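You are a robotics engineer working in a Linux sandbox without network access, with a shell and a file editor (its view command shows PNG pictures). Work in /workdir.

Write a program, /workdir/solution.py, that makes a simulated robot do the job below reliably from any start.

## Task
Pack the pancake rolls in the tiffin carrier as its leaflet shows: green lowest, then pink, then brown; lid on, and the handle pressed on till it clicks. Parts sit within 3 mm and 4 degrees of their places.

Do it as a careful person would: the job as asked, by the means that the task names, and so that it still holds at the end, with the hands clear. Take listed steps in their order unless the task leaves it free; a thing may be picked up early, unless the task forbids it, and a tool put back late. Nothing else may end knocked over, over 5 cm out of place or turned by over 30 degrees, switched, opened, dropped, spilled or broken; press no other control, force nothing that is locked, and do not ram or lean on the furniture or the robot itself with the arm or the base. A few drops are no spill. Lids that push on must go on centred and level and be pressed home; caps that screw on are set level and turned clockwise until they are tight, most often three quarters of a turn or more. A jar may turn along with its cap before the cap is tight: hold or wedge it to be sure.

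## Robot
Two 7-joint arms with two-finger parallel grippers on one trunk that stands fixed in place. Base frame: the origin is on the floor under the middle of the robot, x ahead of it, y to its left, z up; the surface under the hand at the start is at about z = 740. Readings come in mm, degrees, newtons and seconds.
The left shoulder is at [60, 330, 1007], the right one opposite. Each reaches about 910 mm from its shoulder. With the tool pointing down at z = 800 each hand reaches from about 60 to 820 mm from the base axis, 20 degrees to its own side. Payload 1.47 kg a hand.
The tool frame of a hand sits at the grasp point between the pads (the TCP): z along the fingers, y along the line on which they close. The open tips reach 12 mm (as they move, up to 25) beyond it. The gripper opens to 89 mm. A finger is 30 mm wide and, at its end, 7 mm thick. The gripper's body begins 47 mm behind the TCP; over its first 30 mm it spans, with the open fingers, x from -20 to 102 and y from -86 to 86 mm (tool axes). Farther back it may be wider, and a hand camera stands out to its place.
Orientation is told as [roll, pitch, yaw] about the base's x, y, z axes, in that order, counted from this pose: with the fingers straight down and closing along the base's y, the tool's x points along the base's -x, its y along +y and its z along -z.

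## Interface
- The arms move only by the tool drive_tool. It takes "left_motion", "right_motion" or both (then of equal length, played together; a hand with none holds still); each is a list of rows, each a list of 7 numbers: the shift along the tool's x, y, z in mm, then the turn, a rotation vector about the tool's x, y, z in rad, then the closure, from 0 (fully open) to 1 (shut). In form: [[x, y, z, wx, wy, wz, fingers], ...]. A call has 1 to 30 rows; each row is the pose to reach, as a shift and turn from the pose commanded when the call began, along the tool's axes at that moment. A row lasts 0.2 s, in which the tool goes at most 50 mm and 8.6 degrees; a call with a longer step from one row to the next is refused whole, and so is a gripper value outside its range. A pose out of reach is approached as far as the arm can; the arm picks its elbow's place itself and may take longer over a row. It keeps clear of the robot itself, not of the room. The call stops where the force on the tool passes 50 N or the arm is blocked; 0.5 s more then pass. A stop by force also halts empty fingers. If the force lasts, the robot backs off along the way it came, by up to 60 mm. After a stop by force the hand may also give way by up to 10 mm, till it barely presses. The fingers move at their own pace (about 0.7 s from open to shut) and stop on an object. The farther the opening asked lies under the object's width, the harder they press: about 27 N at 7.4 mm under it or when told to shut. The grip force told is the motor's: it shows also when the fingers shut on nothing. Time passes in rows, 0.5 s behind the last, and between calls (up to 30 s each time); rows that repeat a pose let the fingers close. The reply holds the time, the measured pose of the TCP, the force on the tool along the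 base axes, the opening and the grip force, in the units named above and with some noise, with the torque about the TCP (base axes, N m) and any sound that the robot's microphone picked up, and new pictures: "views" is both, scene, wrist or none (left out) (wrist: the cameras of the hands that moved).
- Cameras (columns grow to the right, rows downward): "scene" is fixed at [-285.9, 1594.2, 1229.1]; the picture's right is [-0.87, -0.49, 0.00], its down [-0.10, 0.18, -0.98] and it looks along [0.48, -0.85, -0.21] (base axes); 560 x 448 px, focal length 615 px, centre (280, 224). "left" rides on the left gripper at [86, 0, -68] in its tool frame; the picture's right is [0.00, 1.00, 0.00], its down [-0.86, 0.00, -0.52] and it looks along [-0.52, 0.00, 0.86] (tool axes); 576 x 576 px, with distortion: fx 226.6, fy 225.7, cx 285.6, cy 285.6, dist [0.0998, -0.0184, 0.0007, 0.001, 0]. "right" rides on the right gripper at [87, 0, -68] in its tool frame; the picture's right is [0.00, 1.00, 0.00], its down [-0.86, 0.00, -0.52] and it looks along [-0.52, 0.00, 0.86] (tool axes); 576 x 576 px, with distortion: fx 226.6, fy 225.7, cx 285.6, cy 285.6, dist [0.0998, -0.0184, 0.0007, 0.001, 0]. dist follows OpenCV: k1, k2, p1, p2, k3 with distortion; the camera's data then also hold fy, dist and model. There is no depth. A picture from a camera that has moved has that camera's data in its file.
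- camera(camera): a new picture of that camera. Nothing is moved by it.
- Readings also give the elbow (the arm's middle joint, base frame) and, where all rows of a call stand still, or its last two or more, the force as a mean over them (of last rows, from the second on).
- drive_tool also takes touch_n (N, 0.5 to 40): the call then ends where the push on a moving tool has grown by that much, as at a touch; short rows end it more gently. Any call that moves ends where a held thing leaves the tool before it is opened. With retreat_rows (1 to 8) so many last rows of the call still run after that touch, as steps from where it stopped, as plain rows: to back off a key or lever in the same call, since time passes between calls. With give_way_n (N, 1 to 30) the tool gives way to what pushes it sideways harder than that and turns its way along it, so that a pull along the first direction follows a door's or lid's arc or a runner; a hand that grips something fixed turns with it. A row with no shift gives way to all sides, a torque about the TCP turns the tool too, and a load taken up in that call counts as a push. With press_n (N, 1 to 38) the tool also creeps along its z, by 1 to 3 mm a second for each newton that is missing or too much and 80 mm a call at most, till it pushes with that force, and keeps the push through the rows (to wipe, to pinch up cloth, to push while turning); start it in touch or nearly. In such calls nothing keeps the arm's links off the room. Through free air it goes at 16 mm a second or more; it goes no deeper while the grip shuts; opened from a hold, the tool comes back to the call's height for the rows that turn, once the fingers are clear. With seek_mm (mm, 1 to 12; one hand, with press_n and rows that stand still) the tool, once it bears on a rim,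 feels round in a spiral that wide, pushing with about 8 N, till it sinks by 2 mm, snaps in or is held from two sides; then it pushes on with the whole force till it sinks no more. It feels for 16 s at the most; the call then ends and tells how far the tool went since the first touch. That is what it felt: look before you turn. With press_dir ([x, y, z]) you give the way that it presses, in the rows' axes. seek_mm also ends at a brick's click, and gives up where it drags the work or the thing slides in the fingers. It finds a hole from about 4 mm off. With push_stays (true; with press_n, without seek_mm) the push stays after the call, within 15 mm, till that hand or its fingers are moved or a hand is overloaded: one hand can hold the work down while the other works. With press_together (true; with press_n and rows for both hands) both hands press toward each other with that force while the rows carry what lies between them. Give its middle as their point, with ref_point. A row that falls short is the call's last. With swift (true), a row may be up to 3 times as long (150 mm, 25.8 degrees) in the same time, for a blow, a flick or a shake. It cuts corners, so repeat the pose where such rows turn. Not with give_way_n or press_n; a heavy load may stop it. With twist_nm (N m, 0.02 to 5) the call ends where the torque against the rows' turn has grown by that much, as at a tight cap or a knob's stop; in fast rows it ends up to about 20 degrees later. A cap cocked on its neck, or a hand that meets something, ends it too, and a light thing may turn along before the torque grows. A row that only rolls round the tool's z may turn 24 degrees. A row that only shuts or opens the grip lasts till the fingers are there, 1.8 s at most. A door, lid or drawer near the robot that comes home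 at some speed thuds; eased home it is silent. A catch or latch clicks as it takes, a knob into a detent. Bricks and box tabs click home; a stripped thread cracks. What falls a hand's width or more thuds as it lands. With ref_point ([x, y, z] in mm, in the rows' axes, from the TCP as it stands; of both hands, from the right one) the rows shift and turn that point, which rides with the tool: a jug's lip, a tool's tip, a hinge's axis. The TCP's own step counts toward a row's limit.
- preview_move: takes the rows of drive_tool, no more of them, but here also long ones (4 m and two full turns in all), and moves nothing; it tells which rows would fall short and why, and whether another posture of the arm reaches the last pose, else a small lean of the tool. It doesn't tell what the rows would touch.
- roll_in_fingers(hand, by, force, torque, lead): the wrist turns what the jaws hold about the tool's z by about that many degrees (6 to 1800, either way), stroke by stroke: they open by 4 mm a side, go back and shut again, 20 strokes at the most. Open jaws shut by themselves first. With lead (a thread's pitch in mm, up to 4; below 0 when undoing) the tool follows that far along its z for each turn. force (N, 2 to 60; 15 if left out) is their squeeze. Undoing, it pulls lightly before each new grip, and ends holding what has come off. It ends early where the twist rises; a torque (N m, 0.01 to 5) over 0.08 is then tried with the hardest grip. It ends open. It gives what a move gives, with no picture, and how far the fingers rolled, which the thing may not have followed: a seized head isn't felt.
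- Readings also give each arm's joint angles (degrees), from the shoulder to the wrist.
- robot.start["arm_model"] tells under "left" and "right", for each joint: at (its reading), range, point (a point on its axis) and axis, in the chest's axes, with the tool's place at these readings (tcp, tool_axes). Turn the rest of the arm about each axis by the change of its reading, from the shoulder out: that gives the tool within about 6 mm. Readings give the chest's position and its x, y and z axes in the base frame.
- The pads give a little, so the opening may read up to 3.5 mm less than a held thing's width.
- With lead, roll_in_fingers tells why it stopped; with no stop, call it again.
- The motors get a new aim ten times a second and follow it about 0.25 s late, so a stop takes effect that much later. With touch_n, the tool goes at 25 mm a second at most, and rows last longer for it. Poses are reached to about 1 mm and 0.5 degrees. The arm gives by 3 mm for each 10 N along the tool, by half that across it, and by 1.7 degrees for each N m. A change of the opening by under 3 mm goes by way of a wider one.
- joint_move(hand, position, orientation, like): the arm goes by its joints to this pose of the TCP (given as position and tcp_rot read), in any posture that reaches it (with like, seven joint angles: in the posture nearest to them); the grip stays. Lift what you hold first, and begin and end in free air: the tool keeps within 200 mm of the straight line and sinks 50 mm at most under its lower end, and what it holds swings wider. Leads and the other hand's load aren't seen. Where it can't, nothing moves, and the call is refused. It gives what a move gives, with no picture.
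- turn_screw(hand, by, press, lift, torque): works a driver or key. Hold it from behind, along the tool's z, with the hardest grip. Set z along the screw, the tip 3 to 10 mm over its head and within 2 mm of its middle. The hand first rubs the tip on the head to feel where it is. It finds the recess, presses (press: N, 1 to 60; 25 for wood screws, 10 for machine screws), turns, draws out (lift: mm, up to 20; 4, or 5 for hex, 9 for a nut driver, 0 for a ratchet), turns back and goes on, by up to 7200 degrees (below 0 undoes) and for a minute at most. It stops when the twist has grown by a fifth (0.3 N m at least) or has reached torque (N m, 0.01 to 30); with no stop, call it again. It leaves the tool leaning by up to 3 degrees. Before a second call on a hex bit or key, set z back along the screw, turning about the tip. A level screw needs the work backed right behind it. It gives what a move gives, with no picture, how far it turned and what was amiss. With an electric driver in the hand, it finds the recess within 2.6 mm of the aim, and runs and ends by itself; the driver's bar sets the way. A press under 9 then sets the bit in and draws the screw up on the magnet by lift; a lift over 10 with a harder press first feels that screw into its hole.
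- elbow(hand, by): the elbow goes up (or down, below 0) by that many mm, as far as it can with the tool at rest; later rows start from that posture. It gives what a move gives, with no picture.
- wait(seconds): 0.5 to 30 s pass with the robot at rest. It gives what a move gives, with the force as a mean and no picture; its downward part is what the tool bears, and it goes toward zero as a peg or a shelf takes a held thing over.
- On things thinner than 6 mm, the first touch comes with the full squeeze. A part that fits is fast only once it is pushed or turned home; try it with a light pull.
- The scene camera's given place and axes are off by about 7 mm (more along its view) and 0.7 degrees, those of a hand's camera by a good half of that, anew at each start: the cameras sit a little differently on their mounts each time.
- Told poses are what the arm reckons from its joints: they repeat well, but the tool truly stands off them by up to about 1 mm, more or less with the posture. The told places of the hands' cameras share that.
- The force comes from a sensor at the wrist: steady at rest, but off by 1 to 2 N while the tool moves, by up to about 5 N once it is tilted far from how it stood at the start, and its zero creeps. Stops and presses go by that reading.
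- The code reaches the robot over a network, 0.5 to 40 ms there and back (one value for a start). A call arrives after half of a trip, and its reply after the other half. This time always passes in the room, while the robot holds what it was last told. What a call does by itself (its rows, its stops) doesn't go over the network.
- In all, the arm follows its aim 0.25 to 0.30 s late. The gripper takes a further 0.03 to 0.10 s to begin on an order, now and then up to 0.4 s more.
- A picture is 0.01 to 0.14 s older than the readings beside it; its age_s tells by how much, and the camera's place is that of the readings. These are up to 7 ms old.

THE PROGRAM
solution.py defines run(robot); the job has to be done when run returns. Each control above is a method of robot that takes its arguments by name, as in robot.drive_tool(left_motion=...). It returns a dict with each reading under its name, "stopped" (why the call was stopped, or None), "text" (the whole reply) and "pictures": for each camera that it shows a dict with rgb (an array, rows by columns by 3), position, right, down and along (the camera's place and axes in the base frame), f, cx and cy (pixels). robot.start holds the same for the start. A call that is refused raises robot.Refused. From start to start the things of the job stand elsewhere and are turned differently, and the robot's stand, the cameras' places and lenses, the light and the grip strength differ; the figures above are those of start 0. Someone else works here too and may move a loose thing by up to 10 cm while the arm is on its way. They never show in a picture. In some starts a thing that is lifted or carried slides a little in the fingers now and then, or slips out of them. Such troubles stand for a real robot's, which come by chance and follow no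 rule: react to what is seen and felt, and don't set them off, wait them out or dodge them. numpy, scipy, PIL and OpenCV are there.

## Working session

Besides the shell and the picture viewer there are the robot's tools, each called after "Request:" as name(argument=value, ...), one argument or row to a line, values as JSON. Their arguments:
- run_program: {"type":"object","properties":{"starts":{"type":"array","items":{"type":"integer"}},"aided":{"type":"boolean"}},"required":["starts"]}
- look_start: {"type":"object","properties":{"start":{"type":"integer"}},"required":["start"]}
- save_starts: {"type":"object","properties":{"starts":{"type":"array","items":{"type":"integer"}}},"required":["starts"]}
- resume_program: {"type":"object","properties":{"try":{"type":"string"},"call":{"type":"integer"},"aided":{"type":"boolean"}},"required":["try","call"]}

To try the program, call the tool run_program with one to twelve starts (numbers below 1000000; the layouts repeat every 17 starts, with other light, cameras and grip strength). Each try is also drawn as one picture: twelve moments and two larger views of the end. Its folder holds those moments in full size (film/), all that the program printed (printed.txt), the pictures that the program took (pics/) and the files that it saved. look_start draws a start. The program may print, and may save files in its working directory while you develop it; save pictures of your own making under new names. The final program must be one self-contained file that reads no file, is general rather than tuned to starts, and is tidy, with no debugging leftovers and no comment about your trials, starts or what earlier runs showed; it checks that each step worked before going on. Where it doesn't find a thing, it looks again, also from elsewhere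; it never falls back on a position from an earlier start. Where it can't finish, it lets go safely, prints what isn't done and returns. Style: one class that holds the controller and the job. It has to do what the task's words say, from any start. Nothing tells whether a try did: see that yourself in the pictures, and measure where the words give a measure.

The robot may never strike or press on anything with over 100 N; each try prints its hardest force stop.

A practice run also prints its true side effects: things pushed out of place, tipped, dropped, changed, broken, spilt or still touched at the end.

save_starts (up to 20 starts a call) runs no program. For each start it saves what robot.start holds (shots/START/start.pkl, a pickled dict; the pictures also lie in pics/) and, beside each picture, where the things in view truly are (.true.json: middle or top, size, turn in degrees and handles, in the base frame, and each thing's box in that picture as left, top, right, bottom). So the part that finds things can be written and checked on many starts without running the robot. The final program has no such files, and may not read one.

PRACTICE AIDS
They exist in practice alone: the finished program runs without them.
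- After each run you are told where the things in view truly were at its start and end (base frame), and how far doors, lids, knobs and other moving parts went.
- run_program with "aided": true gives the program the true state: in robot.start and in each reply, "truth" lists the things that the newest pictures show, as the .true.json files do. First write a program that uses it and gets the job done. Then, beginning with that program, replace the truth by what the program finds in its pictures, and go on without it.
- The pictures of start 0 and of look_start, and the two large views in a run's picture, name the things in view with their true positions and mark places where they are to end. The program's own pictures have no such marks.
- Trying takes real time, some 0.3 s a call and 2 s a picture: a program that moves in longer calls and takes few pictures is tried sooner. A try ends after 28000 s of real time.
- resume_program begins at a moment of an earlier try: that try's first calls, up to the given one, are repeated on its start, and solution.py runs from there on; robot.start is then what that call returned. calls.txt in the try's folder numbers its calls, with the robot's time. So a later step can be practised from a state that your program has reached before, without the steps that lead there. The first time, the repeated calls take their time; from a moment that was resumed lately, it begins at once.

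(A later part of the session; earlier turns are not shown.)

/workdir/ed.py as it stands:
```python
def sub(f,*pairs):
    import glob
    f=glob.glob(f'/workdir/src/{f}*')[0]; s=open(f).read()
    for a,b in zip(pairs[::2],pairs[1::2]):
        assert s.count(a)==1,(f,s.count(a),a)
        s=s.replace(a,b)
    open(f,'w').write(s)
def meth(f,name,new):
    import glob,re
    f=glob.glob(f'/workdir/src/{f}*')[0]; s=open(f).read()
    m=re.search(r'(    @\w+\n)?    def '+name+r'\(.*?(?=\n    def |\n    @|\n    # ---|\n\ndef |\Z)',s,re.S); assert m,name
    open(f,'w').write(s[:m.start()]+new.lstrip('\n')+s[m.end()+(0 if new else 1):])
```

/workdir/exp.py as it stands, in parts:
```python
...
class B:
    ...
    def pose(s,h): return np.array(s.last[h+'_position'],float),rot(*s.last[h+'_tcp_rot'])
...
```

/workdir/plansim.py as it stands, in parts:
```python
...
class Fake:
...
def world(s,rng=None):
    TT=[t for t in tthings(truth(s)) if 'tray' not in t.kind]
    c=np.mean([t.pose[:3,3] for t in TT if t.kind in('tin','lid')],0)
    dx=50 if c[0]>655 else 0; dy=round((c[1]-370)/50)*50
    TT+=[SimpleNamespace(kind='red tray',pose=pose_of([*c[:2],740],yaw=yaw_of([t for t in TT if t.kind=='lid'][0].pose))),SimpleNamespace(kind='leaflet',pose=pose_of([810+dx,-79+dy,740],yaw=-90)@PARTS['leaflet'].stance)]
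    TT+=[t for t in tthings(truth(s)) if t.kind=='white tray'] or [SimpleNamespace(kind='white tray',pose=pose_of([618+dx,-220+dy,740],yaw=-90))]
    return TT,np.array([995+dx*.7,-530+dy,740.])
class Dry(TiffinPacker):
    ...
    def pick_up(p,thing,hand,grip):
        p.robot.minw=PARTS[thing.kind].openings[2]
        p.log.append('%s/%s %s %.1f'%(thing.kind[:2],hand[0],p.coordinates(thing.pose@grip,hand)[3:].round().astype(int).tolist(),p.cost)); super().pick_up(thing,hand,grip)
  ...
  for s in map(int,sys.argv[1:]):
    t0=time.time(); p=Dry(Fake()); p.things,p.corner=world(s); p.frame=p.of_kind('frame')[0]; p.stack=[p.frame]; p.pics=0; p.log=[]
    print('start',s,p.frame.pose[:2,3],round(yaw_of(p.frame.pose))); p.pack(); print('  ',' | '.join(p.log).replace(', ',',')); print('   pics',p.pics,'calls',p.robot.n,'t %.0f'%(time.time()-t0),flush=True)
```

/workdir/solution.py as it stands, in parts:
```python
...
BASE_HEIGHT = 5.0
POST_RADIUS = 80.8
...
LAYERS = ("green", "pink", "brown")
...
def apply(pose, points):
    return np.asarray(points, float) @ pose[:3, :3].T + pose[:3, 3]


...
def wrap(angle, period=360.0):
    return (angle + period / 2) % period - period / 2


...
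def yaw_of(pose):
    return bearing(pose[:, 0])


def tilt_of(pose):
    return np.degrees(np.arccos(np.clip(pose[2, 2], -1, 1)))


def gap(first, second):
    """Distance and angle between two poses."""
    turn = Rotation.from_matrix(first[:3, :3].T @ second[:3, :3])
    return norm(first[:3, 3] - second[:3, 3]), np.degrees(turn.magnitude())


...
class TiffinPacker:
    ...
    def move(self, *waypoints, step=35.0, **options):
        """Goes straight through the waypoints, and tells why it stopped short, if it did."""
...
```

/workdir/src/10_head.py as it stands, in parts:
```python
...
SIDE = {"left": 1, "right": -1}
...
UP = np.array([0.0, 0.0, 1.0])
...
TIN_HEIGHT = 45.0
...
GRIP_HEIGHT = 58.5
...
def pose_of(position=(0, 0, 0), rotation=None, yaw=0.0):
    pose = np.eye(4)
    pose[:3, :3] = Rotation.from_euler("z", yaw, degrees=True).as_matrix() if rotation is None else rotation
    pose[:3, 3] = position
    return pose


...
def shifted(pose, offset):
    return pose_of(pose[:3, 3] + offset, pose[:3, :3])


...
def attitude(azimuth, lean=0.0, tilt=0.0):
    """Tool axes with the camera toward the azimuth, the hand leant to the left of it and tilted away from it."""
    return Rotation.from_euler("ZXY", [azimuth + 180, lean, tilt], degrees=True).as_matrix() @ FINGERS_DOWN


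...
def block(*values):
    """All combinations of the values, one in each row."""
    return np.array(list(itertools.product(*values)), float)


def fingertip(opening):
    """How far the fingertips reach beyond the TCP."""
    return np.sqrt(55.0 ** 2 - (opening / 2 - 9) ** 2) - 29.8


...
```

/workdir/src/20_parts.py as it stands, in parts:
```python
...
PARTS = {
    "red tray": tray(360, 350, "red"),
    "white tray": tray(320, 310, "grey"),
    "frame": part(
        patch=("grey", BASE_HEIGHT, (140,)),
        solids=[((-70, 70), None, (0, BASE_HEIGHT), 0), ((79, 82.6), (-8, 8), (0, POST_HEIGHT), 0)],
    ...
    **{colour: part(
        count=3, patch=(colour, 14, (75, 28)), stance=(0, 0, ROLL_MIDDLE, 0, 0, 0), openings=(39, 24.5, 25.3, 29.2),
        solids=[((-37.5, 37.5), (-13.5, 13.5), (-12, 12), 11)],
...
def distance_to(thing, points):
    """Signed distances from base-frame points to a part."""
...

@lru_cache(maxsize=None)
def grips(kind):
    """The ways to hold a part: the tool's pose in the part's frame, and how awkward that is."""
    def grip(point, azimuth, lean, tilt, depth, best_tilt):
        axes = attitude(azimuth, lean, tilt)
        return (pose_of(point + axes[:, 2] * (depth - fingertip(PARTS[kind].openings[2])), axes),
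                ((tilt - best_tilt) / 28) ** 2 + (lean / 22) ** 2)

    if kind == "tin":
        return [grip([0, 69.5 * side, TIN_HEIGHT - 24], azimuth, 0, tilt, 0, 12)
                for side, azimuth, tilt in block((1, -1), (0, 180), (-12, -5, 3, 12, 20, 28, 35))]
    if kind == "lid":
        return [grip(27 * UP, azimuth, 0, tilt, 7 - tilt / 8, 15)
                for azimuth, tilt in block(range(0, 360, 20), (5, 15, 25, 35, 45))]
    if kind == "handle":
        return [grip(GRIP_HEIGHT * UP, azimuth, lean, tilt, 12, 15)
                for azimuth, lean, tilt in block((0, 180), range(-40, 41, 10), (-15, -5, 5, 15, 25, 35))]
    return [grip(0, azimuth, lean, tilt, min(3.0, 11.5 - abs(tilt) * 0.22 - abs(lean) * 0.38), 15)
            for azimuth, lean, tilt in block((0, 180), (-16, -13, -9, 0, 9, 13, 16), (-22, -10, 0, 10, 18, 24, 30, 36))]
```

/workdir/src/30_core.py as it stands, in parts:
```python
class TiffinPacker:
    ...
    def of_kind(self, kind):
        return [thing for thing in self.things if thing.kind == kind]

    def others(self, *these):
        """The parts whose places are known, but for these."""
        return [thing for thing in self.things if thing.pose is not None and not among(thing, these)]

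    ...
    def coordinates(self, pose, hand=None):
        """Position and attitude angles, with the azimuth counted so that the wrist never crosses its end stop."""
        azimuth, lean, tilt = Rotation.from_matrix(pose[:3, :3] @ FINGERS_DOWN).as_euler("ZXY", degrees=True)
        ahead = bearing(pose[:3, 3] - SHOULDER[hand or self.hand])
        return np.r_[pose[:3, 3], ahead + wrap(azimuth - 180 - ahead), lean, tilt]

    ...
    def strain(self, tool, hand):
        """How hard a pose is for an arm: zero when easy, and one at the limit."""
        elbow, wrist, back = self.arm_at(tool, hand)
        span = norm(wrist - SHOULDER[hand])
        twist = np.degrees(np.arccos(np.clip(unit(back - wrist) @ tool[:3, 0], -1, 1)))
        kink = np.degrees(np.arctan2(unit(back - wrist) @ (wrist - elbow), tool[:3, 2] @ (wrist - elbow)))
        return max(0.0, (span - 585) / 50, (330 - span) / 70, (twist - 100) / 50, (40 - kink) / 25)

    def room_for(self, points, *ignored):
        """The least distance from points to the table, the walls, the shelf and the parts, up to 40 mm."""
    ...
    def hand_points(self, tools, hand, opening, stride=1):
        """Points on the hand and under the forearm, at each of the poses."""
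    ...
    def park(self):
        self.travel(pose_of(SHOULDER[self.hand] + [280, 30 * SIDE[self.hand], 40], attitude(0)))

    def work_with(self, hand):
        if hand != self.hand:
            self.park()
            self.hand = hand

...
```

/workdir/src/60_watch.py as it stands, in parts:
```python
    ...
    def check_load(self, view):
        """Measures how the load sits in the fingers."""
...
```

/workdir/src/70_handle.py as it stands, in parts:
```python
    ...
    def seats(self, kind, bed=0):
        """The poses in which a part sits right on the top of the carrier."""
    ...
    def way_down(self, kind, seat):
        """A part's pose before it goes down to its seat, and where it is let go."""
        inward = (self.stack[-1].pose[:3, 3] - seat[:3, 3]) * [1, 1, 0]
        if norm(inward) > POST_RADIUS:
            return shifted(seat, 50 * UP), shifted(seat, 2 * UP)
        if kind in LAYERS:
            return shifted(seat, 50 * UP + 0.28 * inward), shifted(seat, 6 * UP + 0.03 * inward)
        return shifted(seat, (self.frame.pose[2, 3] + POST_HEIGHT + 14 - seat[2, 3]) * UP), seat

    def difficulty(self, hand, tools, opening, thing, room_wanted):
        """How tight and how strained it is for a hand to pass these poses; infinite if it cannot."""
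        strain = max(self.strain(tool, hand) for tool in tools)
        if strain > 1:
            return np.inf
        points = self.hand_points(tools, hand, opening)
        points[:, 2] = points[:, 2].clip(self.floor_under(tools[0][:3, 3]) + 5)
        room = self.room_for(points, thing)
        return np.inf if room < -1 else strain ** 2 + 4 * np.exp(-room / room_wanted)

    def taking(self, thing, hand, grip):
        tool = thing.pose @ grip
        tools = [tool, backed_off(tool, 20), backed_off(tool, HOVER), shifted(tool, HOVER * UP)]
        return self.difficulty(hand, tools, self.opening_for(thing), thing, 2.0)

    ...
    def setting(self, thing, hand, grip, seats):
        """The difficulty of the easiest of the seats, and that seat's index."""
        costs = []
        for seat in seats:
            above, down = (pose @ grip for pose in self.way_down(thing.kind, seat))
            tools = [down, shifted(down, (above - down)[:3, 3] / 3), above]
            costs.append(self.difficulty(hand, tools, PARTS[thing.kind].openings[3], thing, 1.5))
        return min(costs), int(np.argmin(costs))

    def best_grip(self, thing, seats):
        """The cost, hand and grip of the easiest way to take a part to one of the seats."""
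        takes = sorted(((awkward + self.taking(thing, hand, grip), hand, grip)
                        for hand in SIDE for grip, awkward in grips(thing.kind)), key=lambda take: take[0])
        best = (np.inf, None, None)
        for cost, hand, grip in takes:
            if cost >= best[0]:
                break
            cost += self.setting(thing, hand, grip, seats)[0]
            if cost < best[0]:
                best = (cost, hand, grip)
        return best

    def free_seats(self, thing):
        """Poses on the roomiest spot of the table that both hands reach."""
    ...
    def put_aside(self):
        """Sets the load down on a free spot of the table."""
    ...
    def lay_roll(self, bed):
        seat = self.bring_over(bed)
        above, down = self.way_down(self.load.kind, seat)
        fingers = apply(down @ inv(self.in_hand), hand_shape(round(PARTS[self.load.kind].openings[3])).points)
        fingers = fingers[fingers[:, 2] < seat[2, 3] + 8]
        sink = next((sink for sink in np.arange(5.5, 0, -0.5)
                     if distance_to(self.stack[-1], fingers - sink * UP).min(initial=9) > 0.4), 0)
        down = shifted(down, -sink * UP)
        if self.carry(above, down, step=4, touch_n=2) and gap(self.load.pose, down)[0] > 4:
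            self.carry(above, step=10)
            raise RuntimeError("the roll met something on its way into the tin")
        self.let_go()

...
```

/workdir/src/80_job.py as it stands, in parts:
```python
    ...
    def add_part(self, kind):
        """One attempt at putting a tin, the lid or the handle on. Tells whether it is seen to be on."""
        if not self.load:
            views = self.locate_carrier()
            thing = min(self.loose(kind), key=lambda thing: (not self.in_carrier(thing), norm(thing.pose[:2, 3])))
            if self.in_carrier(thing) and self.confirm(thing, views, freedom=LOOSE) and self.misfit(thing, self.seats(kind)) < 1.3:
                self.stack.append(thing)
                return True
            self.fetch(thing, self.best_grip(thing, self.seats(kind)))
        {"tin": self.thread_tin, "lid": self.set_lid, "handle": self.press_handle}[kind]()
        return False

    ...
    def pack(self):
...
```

```bash
cd /workdir && python - <<'E'
from ed import *
sub('70','shifted(seat, 6 * UP + 0.03 * inward)','shifted(seat, 10 * UP + 0.03 * inward)','np.arange(5.5, 0, -0.5)','np.arange(9.5, 0, -0.5)','seat[2, 3] + 8]','seat[2, 3] + 11]',
'room < -1 else','room < 0.1 else','tools, PARTS[thing.kind].openings[3], thing, 1.5)','tools, np.mean(PARTS[thing.kind].openings[2:]), thing, 1.5)')
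sub('30','(span - 585) / 50','(span - 590) / 50')
sub('20','''block((0, 180), (-16, -13, -9, 0, 9, 13, 16), (-22, -10, 0, 10, 18, 24, 30, 36))]''','''block((0, 180), (-18, -14, -10, 0, 10, 14, 18), (-22, -10, 0, 10, 19, 25, 31, 37))]''')
E
export OMP_NUM_THREADS=1 OPENBLAS_NUM_THREADS=1; (timeout 570 python plansim.py 0 1 2 3 4 5 6 7 > /tmp/c1.txt 2>&1 & timeout 570 python plansim.py 16 13 15 9 10 11 12 14 8 >/tmp/c2.txt 2>&1; wait); cat /tmp/c1.txt /tmp/c2.txt | uniq -c | cut -c6-
```

```text
 1 start 0 [485.  60.] -86
 1 The carrier is packed.
 1    ti/l [45,0,12] 0.0 | gr/r [74,18,19] 1.5 | gr/l [-32,-18,19] 1.5 | gr/l [-90,0,10] 0.2 | ti/l [45,0,12] 0.0 | pi/r [103,18,19] 1.6 | pi/l [-161,-18,19] 1.8 | pi/r [-21,0,0] 0.7 | ti/l [45,0,12] 0.0 | br/l [-96,14,10] 1.7 | br/r [-20,-18,0] 1.6 | br/r [39,0,10] 0.1 | li/l [90,0,15] 0.0 | ha/r [90,0,15] 0.1
 1    pics 69 calls 166 t 38
 1 start 1 [652. 112.] -96
 1 The carrier is packed.
 1    ti/l [45,0,12] 0.0 | gr/l [-27,18,19] 1.9 | gr/l [-117,-18,19] 1.9 | gr/l [-23,0,10] 0.3 | ti/l [45,0,12] 0.0 | pi/r [9,18,25] 2.4 | pi/l [-108,-18,19] 1.5 | pi/r [68,0,19] 0.4 | ti/l [45,0,12] 0.0 | br/l [49,-18,10] 1.5 | br/l [0,18,10] 1.5 | br/l [-43,0,10] 0.2 | li/l [10,0,15] 0.0 | ha/r [101,10,25] 0.4
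 1    pics 69 calls 160 t 35
 1 start 2 [587.  65.] 87
 1 The carrier is packed.
 1    ti/l [45,0,3] 0.1 | gr/r [90,14,19] 2.5 | gr/l [-135,-18,19] 1.9 | gr/r [-86,0,10] 0.1 | ti/l [45,0,12] 0.0 | pi/r [-54,18,19] 1.5 | pi/l [15,-18,19] 1.5 | pi/r [-84,0,10] 0.1 | ti/l [45,0,12] 0.0 | br/r [18,18,19] 1.5 | br/r [52,-18,10] 1.5 | br/l [3,0,10] 0.1 | li/l [90,0,15] 0.0 | ha/r [90,0,15] 0.1
 1    pics 69 calls 167 t 35
 1 start 3 [614.  63.] -8
 1 The carrier is packed.
 1    ti/l [45,0,12] 0.0 | gr/l [-145,-18,19] 1.7 | gr/r [128,-18,19] 1.6 | gr/l [-123,0,10] 0.1 | ti/l [45,0,12] 0.0 | pi/l [24,-18,19] 1.6 | pi/r [59,-18,19] 1.5 | pi/r [-20,0,10] 0.1 | ti/l [45,0,12] 0.0 | br/r [-87,18,10] 1.5 | br/l [-1,18,10] 1.5 | br/r [81,0,10] 0.1 | li/l [90,0,15] 0.0 | ha/r [77,0,15] 0.0
 1    pics 69 calls 164 t 32
 1 start 4 [655. 120.] -90
 1 Not done: brown, lid, handle (no hand can take the brown).
 1    ti/l [45,0,12] 0.1 | gr/l [-40,18,19] 1.9 | gr/l [-117,-18,19] 1.5 | gr/l [-89,0,10] 0.1 | ti/l [45,0,12] 0.0 | pi/l [0,18,19] 1.9 | pi/r [4,18,-22] 3.9 | pi/r [-42,0,19] 0.4 | ti/l [45,0,12] 0.1 | br/l [-94,-18,0] 1.8
 1    pics 49 calls 117 t 23
 1 start 5 [638. 110.] -87
 1 The carrier is packed.
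 1    ti/l [45,0,3] 0.1 | gr/r [-38,18,19] 1.7 | gr/r [-5,-18,19] 2.0 | gr/l [-3,0,10] 0.2 | ti/l [45,0,12] 0.0 | pi/r [2,18,25] 2.0 | pi/r [86,-18,19] 1.5 | pi/l [-94,0,10] 0.1 | ti/l [45,0,12] 0.1 | br/r [-3,-18,25] 2.1 | br/r [3,18,19] 2.1 | br/l [-99,0,10] 0.2 | li/l [10,0,15] 0.0 | ha/r [35,10,15] 0.5
 1    pics 69 calls 162 t 26
 1 start 6 [448.  41.] -3
 1 The carrier is packed.
 1    ti/l [46,0,12] 0.0 | gr/l [-3,18,19] 2.1 | gr/l [33,18,19] 1.5 | gr/r [-59,0,10] 0.1 | ti/l [46,0,12] 0.0 | pi/l [-62,18,19] 2.1 | pi/l [60,18,19] 1.5 | pi/r [-75,0,10] 0.1 | ti/l [46,0,12] 0.0 | br/r [-9,18,10] 1.5 | br/r [69,-18,10] 1.5 | br/l [-107,0,10] 0.1 | li/l [-49,0,15] 0.0 | ha/l [-137,0,15] 0.0
 1    pics 69 calls 161 t 34
 1 start 7 [657. 108.] -89
 1 The carrier is packed.
 1    ti/l [45,0,12] 0.0 | gr/r [-95,18,25] 1.8 | gr/l [-122,-18,19] 1.5 | gr/l [-101,0,10] 0.1 | ti/l [45,0,12] 0.0 | pi/r [2,18,25] 2.0 | pi/r [-84,-18,19] 1.6 | pi/l [-55,0,10] 0.2 | ti/l [45,0,12] 0.1 | br/l [-12,-18,10] 1.5 | br/l [-70,18,10] 1.5 | br/r [-28,0,19] 0.5 | li/l [10,0,15] 0.0 | ha/r [104,20,15] 1.0
 1    pics 69 calls 162 t 28
 1 start 16 [744.  51.] 178
15 Once more: the brown had to be laid elsewhere first.
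 1 Not done: brown, lid, handle (too many attempts went wrong).
 1    ti/l [51,0,20] 0.2 | gr/l [-23,-18,19] 1.6 | gr/l [6,10,31] 4.6 | gr/l [104,-10,19] 1.3 | ti/l [51,0,12] 0.5 | pi/l [-89,-18,25] 1.9 | pi/l [-2,10,37] 6.1 | pi/r [21,10,19] 1.8 | ti/l [51,0,20] 0.1 | br/l [-78,-18,10] 1.8 | br/r [32,0,10] inf | br/r [-59,0,10] inf | br/l [-92,0,10] inf | br/l [-92,0,10] inf | br/l [-92,0,10] inf | br/l [-92,0,10] inf | br/l [-92,0,10] inf | br/l [-92,0,10] inf | br/l [-92,0,10] inf | br/l [-92,0,10] inf | br/l [-92,0,10] inf | br/l [-92,0,10] inf | br/l [-92,0,10] inf | br/l [-92,0,10] inf | br/l [-92,0,10] inf
 1    pics 93 calls 267 t 117
 1 start 13 [416. -36.] -95
 1 The carrier is packed.
 1    ti/r [45,0,12] 0.0 | gr/l [-73,-18,19] 1.6 | gr/r [-94,18,19] 1.5 | gr/r [82,0,10] 0.1 | ti/l [45,0,12] 0.0 | pi/r [72,-18,19] 2.1 | pi/l [0,-18,25] 1.8 | pi/r [-1,0,10] 0.3 | ti/l [45,0,12] 0.0 | br/r [88,18,10] 1.5 | br/r [3,-14,0] 1.6 | br/r [65,0,10] 0.1 | li/l [90,0,15] 0.0 | ha/r [16,0,15] 0.0
 1    pics 69 calls 164 t 27
 1 start 15 [655.   6.] -89
 1 Not done: brown, lid, handle (no hand can take the brown).
 1    ti/l [45,0,12] 0.0 | gr/r [-117,18,19] 1.7 | gr/l [-141,-18,19] 1.6 | gr/r [0,0,10] 0.1 | ti/l [45,0,12] 0.0 | pi/r [32,18,19] 2.5 | pi/l [-40,-18,19] 1.6 | pi/r [-22,0,10] 0.6 | ti/l [45,0,12] 0.3
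 1    pics 45 calls 111 t 19
 1 start 9 [680.  54.] -19
 1 The carrier is packed.
 1    ti/l [45,0,12] 0.0 | gr/r [-26,18,19] 1.6 | gr/r [83,-18,25] 1.8 | gr/l [-91,0,10] 0.2 | ti/l [45,0,12] 0.0 | pi/r [-2,18,19] 1.6 | pi/r [-136,-18,25] 2.5 | pi/l [-120,0,10] 0.3 | ti/l [45,0,12] 0.0 | br/l [-17,-18,10] 1.5 | br/r [24,-18,25] 2.0 | br/r [-69,0,19] 0.4 | li/l [90,0,15] 0.0 | ha/r [87,0,35] 0.5
 1    pics 69 calls 164 t 27
 1 start 10 [723.  63.] 94
 1 The carrier is packed.
 1    ti/l [45,0,12] 0.0 | gr/l [1,18,19] 2.0 | gr/r [132,-18,19] 1.9 | gr/l [-3,0,10] 0.2 | ti/l [45,0,12] 0.0 | pi/l [-85,18,19] 1.5 | pi/r [41,-18,19] 1.6 | pi/l [-96,0,10] 0.2 | ti/l [45,0,3] 0.6 | br/r [3,18,-22] 4.3 | br/l [-1,18,10] 1.5 | br/r [50,0,25] 0.7 | li/l [10,0,15] 0.1 | ha/r [77,20,25] 1.1
 1    pics 69 calls 166 t 22
 1 start 11 [608.  70.] -90
 1 Not done: brown, lid, handle (no hand can take the brown).
 1    ti/l [45,0,12] 0.0 | gr/r [-33,18,19] 1.5 | gr/r [51,-18,19] 1.8 | gr/r [-74,0,10] 0.1 | ti/l [45,0,12] 0.0 | pi/r [17,18,19] 1.5 | pi/r [35,-18,19] 1.6 | pi/r [2,0,10] 0.1 | ti/l [45,0,20] 0.1 | br/l [-22,18,19] 1.6
 1    pics 49 calls 116 t 24
 1 start 12 [608.  70.] -90
 1 The carrier is packed.
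 1    ti/l [45,0,12] 0.0 | gr/r [-111,18,19] 1.6 | gr/l [-19,-18,19] 1.5 | gr/l [14,0,10] 0.1 | ti/l [45,0,12] 0.0 | pi/r [-113,18,19] 1.5 | pi/l [62,-18,19] 1.5 | pi/r [-71,0,10] 0.1 | ti/l [45,0,20] 0.1 | br/r [44,14,10] 2.2 | br/r [102,-18,10] 1.5 | br/r [90,0,10] 0.1 | li/l [90,0,15] 0.0 | ha/r [90,0,25] 0.2
 1    pics 69 calls 164 t 32
 1 start 14 [595.  41.] -90
 1 The carrier is packed.
 1    ti/l [45,0,12] 0.0 | gr/r [-10,18,19] 1.5 | gr/l [-87,-18,19] 2.5 | gr/r [1,0,10] 0.7 | ti/l [45,0,12] 0.0 | pi/r [-77,18,19] 1.5 | pi/l [-140,-18,19] 1.5 | pi/r [125,0,10] 0.1 | ti/l [45,0,20] 0.1 | br/r [23,18,10] 1.7 | br/r [47,-18,10] 1.5 | br/l [-43,0,10] 0.3 | li/l [90,0,15] 0.0 | ha/r [90,0,15] 0.1
 1    pics 69 calls 166 t 26
 1 start 8 [609.  61.] -84
 1 The carrier is packed.
 1    ti/l [45,0,12] 0.0 | gr/r [-25,18,19] 1.5 | gr/l [-144,-18,19] 1.6 | gr/r [75,0,25] 0.8 | ti/l [45,0,12] 0.0 | pi/r [-25,18,19] 1.5 | pi/l [1,-18,19] 1.5 | pi/l [-108,0,10] 0.1 | ti/l [45,0,20] 0.1 | br/r [-52,18,10] 1.6 | br/l [-22,-18,19] 1.5 | br/r [-15,0,10] 0.1 | li/l [90,0,15] 0.0 | ha/r [90,0,25] 0.2
 1    pics 69 calls 166 t 26
```

```bash
cd /workdir && python - <<'E'
from ed import *
s=open('src/20_parts.py').read()
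s=s[:s.index('@lru_cache(maxsize=None)\ndef grips')]+'''@lru_cache(maxsize=None)
def grips(kind, cramped=False):
    """The ways to hold a part: the tool's pose in the part's frame, and how awkward that is."""
    def grip(point, azimuth, lean, tilt, depth, penalty=0.0):
        axes = attitude(azimuth, lean, tilt)
        return (pose_of(point + axes[:, 2] * (depth - fingertip(PARTS[kind].openings[2])), axes),
                ((tilt - 14) / 28) ** 2 + (lean / 22) ** 2 + penalty)

    def roll_grip(azimuth, lean, tilt, shallow=0, off_middle=0):
        """The fingertips stay just off the floor, and what they cover of the roll's axis is centred."""
        depth = min(3.0, (3.5 if shallow else 11.5 - abs(lean) * 0.36) - abs(tilt) * 0.22)
        covered = np.clip(depth / np.tan(np.radians(abs(tilt) + 0.1)), -8, 15.5)
        ahead = (np.sign(tilt) * (15.5 - covered) / 2 + off_middle) * np.cos(np.radians(azimuth))
        return grip([ahead, 0, 0], azimuth, lean, tilt, depth, shallow + abs(off_middle) / 10)

    if kind == "tin":
        return [grip([0, 69.5 * side, TIN_HEIGHT - 24], azimuth, 0, tilt, 0)
                for side, azimuth, tilt in block((1, -1), (0, 180), (-12, -5, 3, 12, 20, 28, 35))]
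    if kind == "lid":
        return [grip(27 * UP, azimuth, 0, tilt, 7 - tilt / 8)
                for azimuth, tilt in block(range(0, 360, 20), (5, 15, 25, 35, 45))]
    if kind == "handle":
        return [grip(GRIP_HEIGHT * UP, azimuth, lean, tilt, 12)
                for azimuth, lean, tilt in block((0, 180), range(-40, 41, 10), (-15, -5, 5, 15, 25, 35))]
    if cramped:
        return [roll_grip(*way) for way in block((0, 180), range(-21, 22, 7), range(-24, 49, 12), (0, 1), (-12, 0, 12))]
    return [roll_grip(*way) for way in block((0, 180), (-17, -14, -10, 0, 10, 14, 17), (-22, -10, 0, 10, 19, 25, 31, 37))]
'''
s=s.replace('openings=(39, 24.5','openings=(36, 24.5')
open('src/20_parts.py','w').write(s)
sub('70','def best_grip(self, thing, seats):','def best_grip(self, thing, seats, cramped=False):','grips(thing.kind))','grips(thing.kind, cramped))')
E
cat > t6.py <<'E'
from plansim import *
for s,xy in ((4,(769,113)),(11,(584,-45)),(15,(783,28)),(5,(784,41))):
    p=Dry(Fake()); p.things,p.corner=world(s); p.frame=p.of_kind('frame')[0]; p.stack=[p.frame]
    r=min(p.things,key=lambda t:norm(t.pose[:2,3]-xy))
    for tin in [None]+sorted(p.of_kind('tin'),key=lambda t:norm(t.pose[:2,3])):
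        if tin: tin.pose=p.seats('tin')[0]; p.stack.append(tin)
        for c in (False,True):
            t0=time.time(); b=min(((a+p.taking(r,h,g),h,g) for h in SIDE for g,a in grips(r.kind,c)),key=lambda x:x[0])
            print(s,len(p.stack)-1,c,'%.1f'%b[0],b[1],p.coordinates(r.pose@b[2],b[1])[3:].round(),'%.1fs'%(time.time()-t0),end='   ')
        print()
E
export OMP_NUM_THREADS=1 OPENBLAS_NUM_THREADS=1; (python t6.py > /tmp/c1.txt 2>&1 & timeout 570 python plansim.py 16 >/tmp/c2.txt 2>&1; wait); cat /tmp/c1.txt /tmp/c2.txt | uniq -c | cut -c6-400
```

```text
 1 4 0 False 0.8 left [-100.  -14.   10.] 0.2s   4 0 True 0.8 left [-100.  -14.   12.] 1.1s   
 1 4 1 False 4.1 left [-100.  -10.   19.] 0.2s   4 1 True 2.2 left [-100.   -7.   24.] 1.1s   
 1 4 2 False inf left [ 80. -17. -22.] 0.2s   4 2 True 6.1 left [-100.  -14.   48.] 1.3s   
 1 4 3 False inf left [ 80. -17. -22.] 0.2s   4 3 True 7.1 left [-100.  -14.   48.] 1.3s   
 1 11 0 False inf left [  0. -17. -22.] 0.4s   11 0 True 2.9 right [-0. 21. 12.] 2.2s   
 1 11 1 False inf left [  0. -17. -22.] 0.6s   11 1 True 4.6 right [-0. 21. 48.] 2.1s   
 1 11 2 False inf left [  0. -17. -22.] 0.5s   11 2 True 5.3 right [-0. 21. 48.] 2.6s   
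 1 11 3 False inf left [  0. -17. -22.] 0.6s   11 3 True inf left [ -0. -21. -24.] 2.9s   
 1 15 0 False 0.9 right [33.  0. 31.] 0.2s   15 0 True 1.0 left [33. 14. 24.] 1.0s   
 1 15 1 False 0.9 right [33.  0. 31.] 0.2s   15 1 True 1.0 left [33. 14. 24.] 1.0s   
 1 15 2 False 1.6 left [33. 17. 10.] 0.2s   15 2 True 2.3 left [33. 21.  0.] 1.0s   
 1 15 3 False inf left [ 33. -17. -22.] 0.2s   15 3 True 5.6 left [33. 21.  0.] 1.2s   
 1 5 0 False 0.7 left [-3. 10. 25.] 0.2s   5 0 True 0.6 left [-3.  7. 24.] 1.0s   
 1 5 1 False 0.7 left [-3. 10. 25.] 0.2s   5 1 True 0.6 left [-3.  7. 24.] 1.2s   
 1 5 2 False 0.9 left [-3.  0. 19.] 0.3s   5 2 True 1.3 left [-3. -7. 24.] 1.2s   
 1 5 3 False 1.5 right [ -3. -17.  25.] 0.5s   5 3 True 1.6 right [ -3. -14.  24.] 1.5s   
 1 start 16 [744.  51.] 178
15 Once more: the brown had to be laid elsewhere first.
 1 Not done: brown, lid, handle (too many attempts went wrong).
 1    ti/l [51,0,20] 0.2 | gr/l [104,-17,25] 2.0 | gr/l [6,10,37] 3.6 | gr/l [-23,-10,19] 1.0 | ti/l [51,0,12] 0.5 | pi/l [-89,-17,25] 1.8 | pi/l [-2,10,37] 4.2 | pi/r [21,10,19] 1.9 | ti/l [51,0,20] 0.0 | br/l [-78,-17,10] 2.0 | br/r [32,0,10] inf | br/r [-59,0,10] inf | br/l [-92,0,10] inf | br/l [-92,0,10] inf | br/l [-92,0,10] inf | br/l [-92,0,10] inf | br/l [-92,0,10] inf | br/l [-92,0,
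 1    pics 93 calls 267 t 100
```

```bash
cd /workdir && cat > t5.py <<'E'
from plansim import *
p=Dry(Fake()); p.things,p.corner=world(16); p.frame=p.of_kind('frame')[0]
tin=p.of_kind('tin')[0]; p.stack=[p.frame,tin]
tin.pose=p.frame.pose@pose_of((95)*UP)
for seat in p.seats('green',1):
  for h in SIDE:
    for g,a in grips('green')[:56]:
        above,down=(q@g for q in p.way_down('green',seat)); T=[down,shifted(down,(above-down)[:3,3]/3),above]
        st=[p.strain(t,h) for t in T]
        if max(st)>1.3: continue
        c=p.coordinates(down,h)[3:].round()
        if c[1]*c[0]>0: continue
        print(h,c,np.round(st,1),[round(distance_to(tin,p.hand_points([t],h,27)).min(),1).item() for t in T],round(p.room_for(p.hand_points(T,h,27),tin),1))
E
python t5.py
```

```text
left [-92.   0.  10.] [0.6 0.7 1. ] [-0.3, 3.7, 23.4] -1.5
left [-92.   0.  19.] [0.3 0.5 0.7] [-0.4, 3.7, 22.8] -0.5
left [-92.  -0.  25.] [0.2 0.3 0.5] [-0.5, 3.8, 22.4] 3.6
left [-92.   0.  31.] [0.1 0.2 0.4] [-0.7, 3.8, 21.9] 7.3
left [-92.   0.  37.] [0.  0.1 0.3] [-1.2, 3.7, 21.2] 7.3
left [-92.  10.  31.] [0.9 1.  1.2] [1.5, 6.1, 24.5] 10.0
left [-92.  10.  37.] [0.7 0.8 1. ] [1.4, 5.9, 24.5] 12.3
right [-92.   0. -22.] [0.8 1.  1.2] [-0.5, 3.7, 22.6] 1.5
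left [ 88.   0. -22.] [0.3 0.4 0.6] [-0.5, 3.7, 22.6] 1.5
left [ 88.   0. -10.] [0.6 0.7 1. ] [-0.3, 3.7, 23.4] -1.5
right [ 88. -10.  37.] [1.  1.1 1.3] [1.4, 5.9, 24.5] 12.3
right [88.  0. 25.] [0.7 0.8 1. ] [-0.5, 3.8, 22.4] 3.6
right [88.  0. 31.] [0.5 0.6 0.8] [-0.7, 3.8, 21.9] 7.3
right [88.  0. 37.] [0.3 0.4 0.6] [-1.2, 3.7, 21.2] 7.3
```

```bash
cd /workdir && python - <<'E'
from ed import *
sub('20','''    return [roll_grip(*way) for way in block((0, 180), (-17, -14, -10, 0, 10, 14, 17), (-22, -10, 0, 10, 19, 25, 31, 37))]''',
'''    leans, tilts = (-17, -14, -10, -6, 0, 6, 10, 14, 17), (-22, -10, 0, 10, 19, 25, 31, 37)
    return [roll_grip(*way) for way in block((0, 180), leans, tilts)]''')
meth('80','fetch','''
    def move_aside(self, thing):
        """Lays a part on a free spot, from where it is easier to take."""
        seats = self.free_seats(thing)
        cost, hand, grip = self.best_grip(thing, seats, cramped=True)
        if cost == np.inf:
            raise LookupError(f"no hand can take the {thing.kind}")
        self.pick_up(thing, hand, grip)
        self.check_load(self.look())
        self.put_aside()

    def fetch(self, thing, plan):
        """Picks a part up as planned. Where no grip would get it to its seat, it is laid elsewhere first."""
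        cost, hand, grip = plan
        if cost == np.inf:
            self.move_aside(thing)
            raise RuntimeError(f"the {thing.kind} needed another grip")
        self.pick_up(thing, hand, grip)

    def hemmed_in(self):
        """A loose part that would be hard to take once all the tins are stacked beside it, if there is one."""
        def ease(thing):
            return min(awkward + self.taking(thing, hand, grip) for hand in SIDE for grip, awkward in grips(thing.kind))

        near = [thing for thing in self.others() if thing.kind in (*LAYERS, "handle")
                and POST_RADIUS < gap(thing.pose, self.frame.pose)[0] < 220]
        self.things += [SimpleNamespace(kind="tin", pose=shifted(self.frame.pose, (BASE_HEIGHT + TIN_HEIGHT * level) * UP))
                        for level in range(3)]
        hard = next((thing for thing in near if ease(thing) > 4), None)
        del self.things[-3:]
        return hard
''')
sub('80','''            self.fetch(thing, self.best_grip(thing, self.seats(kind)))
''','''            if kind == "tin" and (neighbour := self.hemmed_in()):
                self.move_aside(neighbour)
                return False
            self.fetch(thing, self.best_grip(thing, self.seats(kind)))
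''')
E
sed -i 's/p.pics=0; p.log/p.pics=0; p.cost=-1; p.log/' plansim.py
cat > dev.py <<'E'


# ---- development hooks
import pickle, time, traceback, builtins, os
np.set_printoptions(precision=1, suppress=True, linewidth=200)
_N={'carrier frame':'frame','enamel tin':'tin','enamel lid':'lid','carrier handle':'handle','green pancake roll':'green','pink pancake roll':'pink','brown pancake roll':'brown'}
_LOG=open('log.txt','w'); _REC=[]; _SUM=[]
def _log(*a): print(*a,file=_LOG,flush=True)
class _Robot:
    def __init__(s,r): s.r=r; s.start=r.start; s.Refused=r.Refused; s.n=0; s.truth=[]; s.ey=0; s.t=0
    def __getattr__(s,name):
        def call(**k):
            s.n+=1; d=getattr(s.r,name)(**k); s.t=d.get('time',s.t)
            if name=='camera': s.truth=d.get('truth') or []; return d
            h=k.get('hand') or ('left' if 'left_motion' in k else 'right'); s.ey=min(s.ey,d['right_elbow'][1])
            ex=[l[:110] for l in d['text'].splitlines() if not l.startswith(('left_','right_','left joints','right joints','chest','time','truth'))]
            _log('     #%d t%.0f %s %s'%(s.n,s.t,name[:5],h[0]),len(k.get(h+'_motion',[])),{a:b for a,b in k.items() if 'motion' not in a and a!='hand'} or '',np.array(d[h+'_position']),np.array(d[h+'_tcp_rot']),'F',np.array(d[h+'_ft_force']),'w',d[h+'_grip_width'],d[h+'_grip_force'],'J',np.array(d[h+'_joint angles']).astype(int),ex or '')
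            return d
        return call
def _err(p,th):
    c=[t for t in p.robot.truth if _N.get(t['name'])==th.kind]
    if not c or th.pose is None: return ''
    mid=apply(th.pose,[0,0,{'tin':22.5,'lid':18,'handle':34.3,'frame':90}.get(th.kind,0)])
    t=min(c,key=lambda t:norm(t['centre']-mid))
    return 'err %s yaw %.1f tilt %.1f/%s'%(mid-t['centre'],0 if th.kind=='lid' else wrap(yaw_of(th.pose)-t['yaw'],180),tilt_of(th.pose),t['tilt'])
def _state(p):
    T=p.robot.truth; f=[t for t in T if t['name']=='carrier frame']
    if not f: return ''
    F=pose_of([*f[0]['centre'][:2],0],yaw=f[0]['yaw'])
    return 'frame %s %d '%(f[0]['centre'][:2],f[0]['yaw'])+' '.join('%s(%.1f,%.1f,%d|%d,%d)'%(_N[t['name']][:2],*apply(inv(F),t['centre']),0 if 'lid' in t['name'] else wrap(t['yaw']-f[0]['yaw'],90),t['tilt']) for t in sorted(T,key=lambda t:t['centre'][2]) if t['name'] in _N and t is not f[0] and norm(apply(inv(F),t['centre'])[:2])<75)
class Dev(TiffinPacker):
    def look(p):
        v=super().look(); v.n=p.robot.n
        _REC.append(dict(view=SimpleNamespace(**{k:x for k,x in vars(v).items() if k not in('rgb','free')}),truth=p.robot.truth,things=[(t.kind,t.pose) for t in p.things],load=next((i for i,t in enumerate(p.things) if t is p.load),None),mount=p.mount,colour=p.table_colour,corner=p.corner))
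        _log('   #%d LOOK'%v.n,_state(p)); return v
    def fit(p,th,views,*a,**k):
        b=th.pose; r=super().fit(th,views,*a,**k)
        _log('   fit',th.kind,[v.n for v in views],'sup %.2f'%r,th.pose[:3,3],'%.1f'%yaw_of(th.pose),'moved %.1f %.1f'%gap(b,th.pose),_err(p,th) if views[0].n==_REC[-1]['view'].n else ''); return r
    def misfit(p,th,seats):
        r=super().misfit(th,seats)
        if r<5: _log('   misfit',th.kind,'%.2f'%r,apply(inv(p.stack[-1].pose),th.pose[:3,3]))
        return r
def _trace(name):
    f=getattr(TiffinPacker,name)
    def g(p,*a,**k):
        _log('>',name,*[getattr(x,'kind',x if isinstance(x,(str,int,float)) else '') for x in a],p.coordinates(a[0].pose@a[2],a[1]) if name=='pick_up' else '')
        try: return f(p,*a,**k)
        except Exception as e:
            if not hasattr(e,'seen'): e.seen=1; _log('!!',name,repr(e)); _SUM.append('#%d %s'%(p.robot.n,str(e)[:70]))
            raise
    setattr(Dev,name,g)
for _n in 'survey complete add_part add_rolls pick_up search locate_carrier check_load put_aside lay_roll thread_tin set_lid press_handle let_go move_aside stand_up'.split():
    if hasattr(TiffinPacker,_n): _trace(_n)
def run(robot):
    p=Dev(_Robot(robot)); t0=time.process_time()
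    try:
        p.pack()
        if 'extra' in globals(): extra(p)
    except Exception: _log(traceback.format_exc()); print(traceback.format_exc()[-600:])
    p.robot.camera(camera='scene'); _log('END',_state(p),_SUM,'calls',p.robot.n,'pics',len(_REC),'t',p.robot.t,'cpu %.0f'%(time.process_time()-t0),'elbow',p.robot.ey)
    pickle.dump(_REC,open('rec.pkl','wb'))
E
cat > extra.py <<'E'
def extra(p):
    p.work_with('left')
    for pos,az,t in (([560,250,1050],0,60),([620,200,1130],-20,70),([560,120,960],-10,60)):
        p.move(pose_of(pos,attitude(az,0,t))); p.look()
    p.park()
E
cat src/*.py dev.py extra.py > solution.py
export OMP_NUM_THREADS=1 OPENBLAS_NUM_THREADS=1; (timeout 570 python plansim.py 4 11 > /tmp/c1.txt 2>&1 & timeout 570 python plansim.py 16 15 >/tmp/c2.txt 2>&1; wait); cat /tmp/c1.txt /tmp/c2.txt | uniq -c | cut -c6-200
```

```text
 1 start 4 [655. 120.] -90
 1 The carrier is packed.
 1    br/l [-100,-14,12] -1.0 | ti/l [45,0,12] 0.1 | gr/r [-40,17,31] 1.8 | gr/l [-117,-17,25] 1.5 | gr/l [-89,0,10] 0.1 | ti/l [45,0,12] 0.0 | pi/r [-42,17,31] 1.8 | pi/r [0,-17,19] 2.5 | pi/r [
 1    pics 72 calls 171 t 41
 1 start 11 [608.  70.] -90
 1 The carrier is packed.
 1    br/r [0,21,12] -1.0 | ti/l [45,0,12] 0.0 | gr/r [-33,17,25] 1.5 | gr/r [51,-17,19] 1.9 | gr/r [-74,0,10] 0.1 | ti/l [45,0,12] 0.0 | pi/r [17,17,25] 1.6 | pi/r [35,-17,25] 1.8 | pi/r [2,0,10
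 1    pics 72 calls 170 t 42
 1 start 16 [744.  51.] 178
 1 The carrier is packed.
 1    ti/l [51,0,20] 0.2 | gr/l [104,-17,25] 2.0 | gr/l [6,10,37] 3.6 | gr/l [-23,-6,10] 1.0 | ti/l [51,0,12] 0.5 | pi/l [-89,-17,25] 1.8 | pi/l [-2,6,31] 3.9 | pi/r [21,10,19] 1.9 | ti/l [51,0,2
 1    pics 69 calls 165 t 36
 1 start 15 [655.   6.] -89
 1 The carrier is packed.
 1    br/l [33,14,24] -1.0 | ti/l [45,0,12] 0.0 | gr/r [-117,17,25] 1.6 | gr/l [-141,-17,25] 1.6 | gr/r [0,0,10] 0.1 | ti/l [45,0,12] 0.0 | pi/r [32,14,19] 2.6 | pi/l [-40,-17,25] 1.5 | pi/r [-22
 1    pics 72 calls 177 t 41
```

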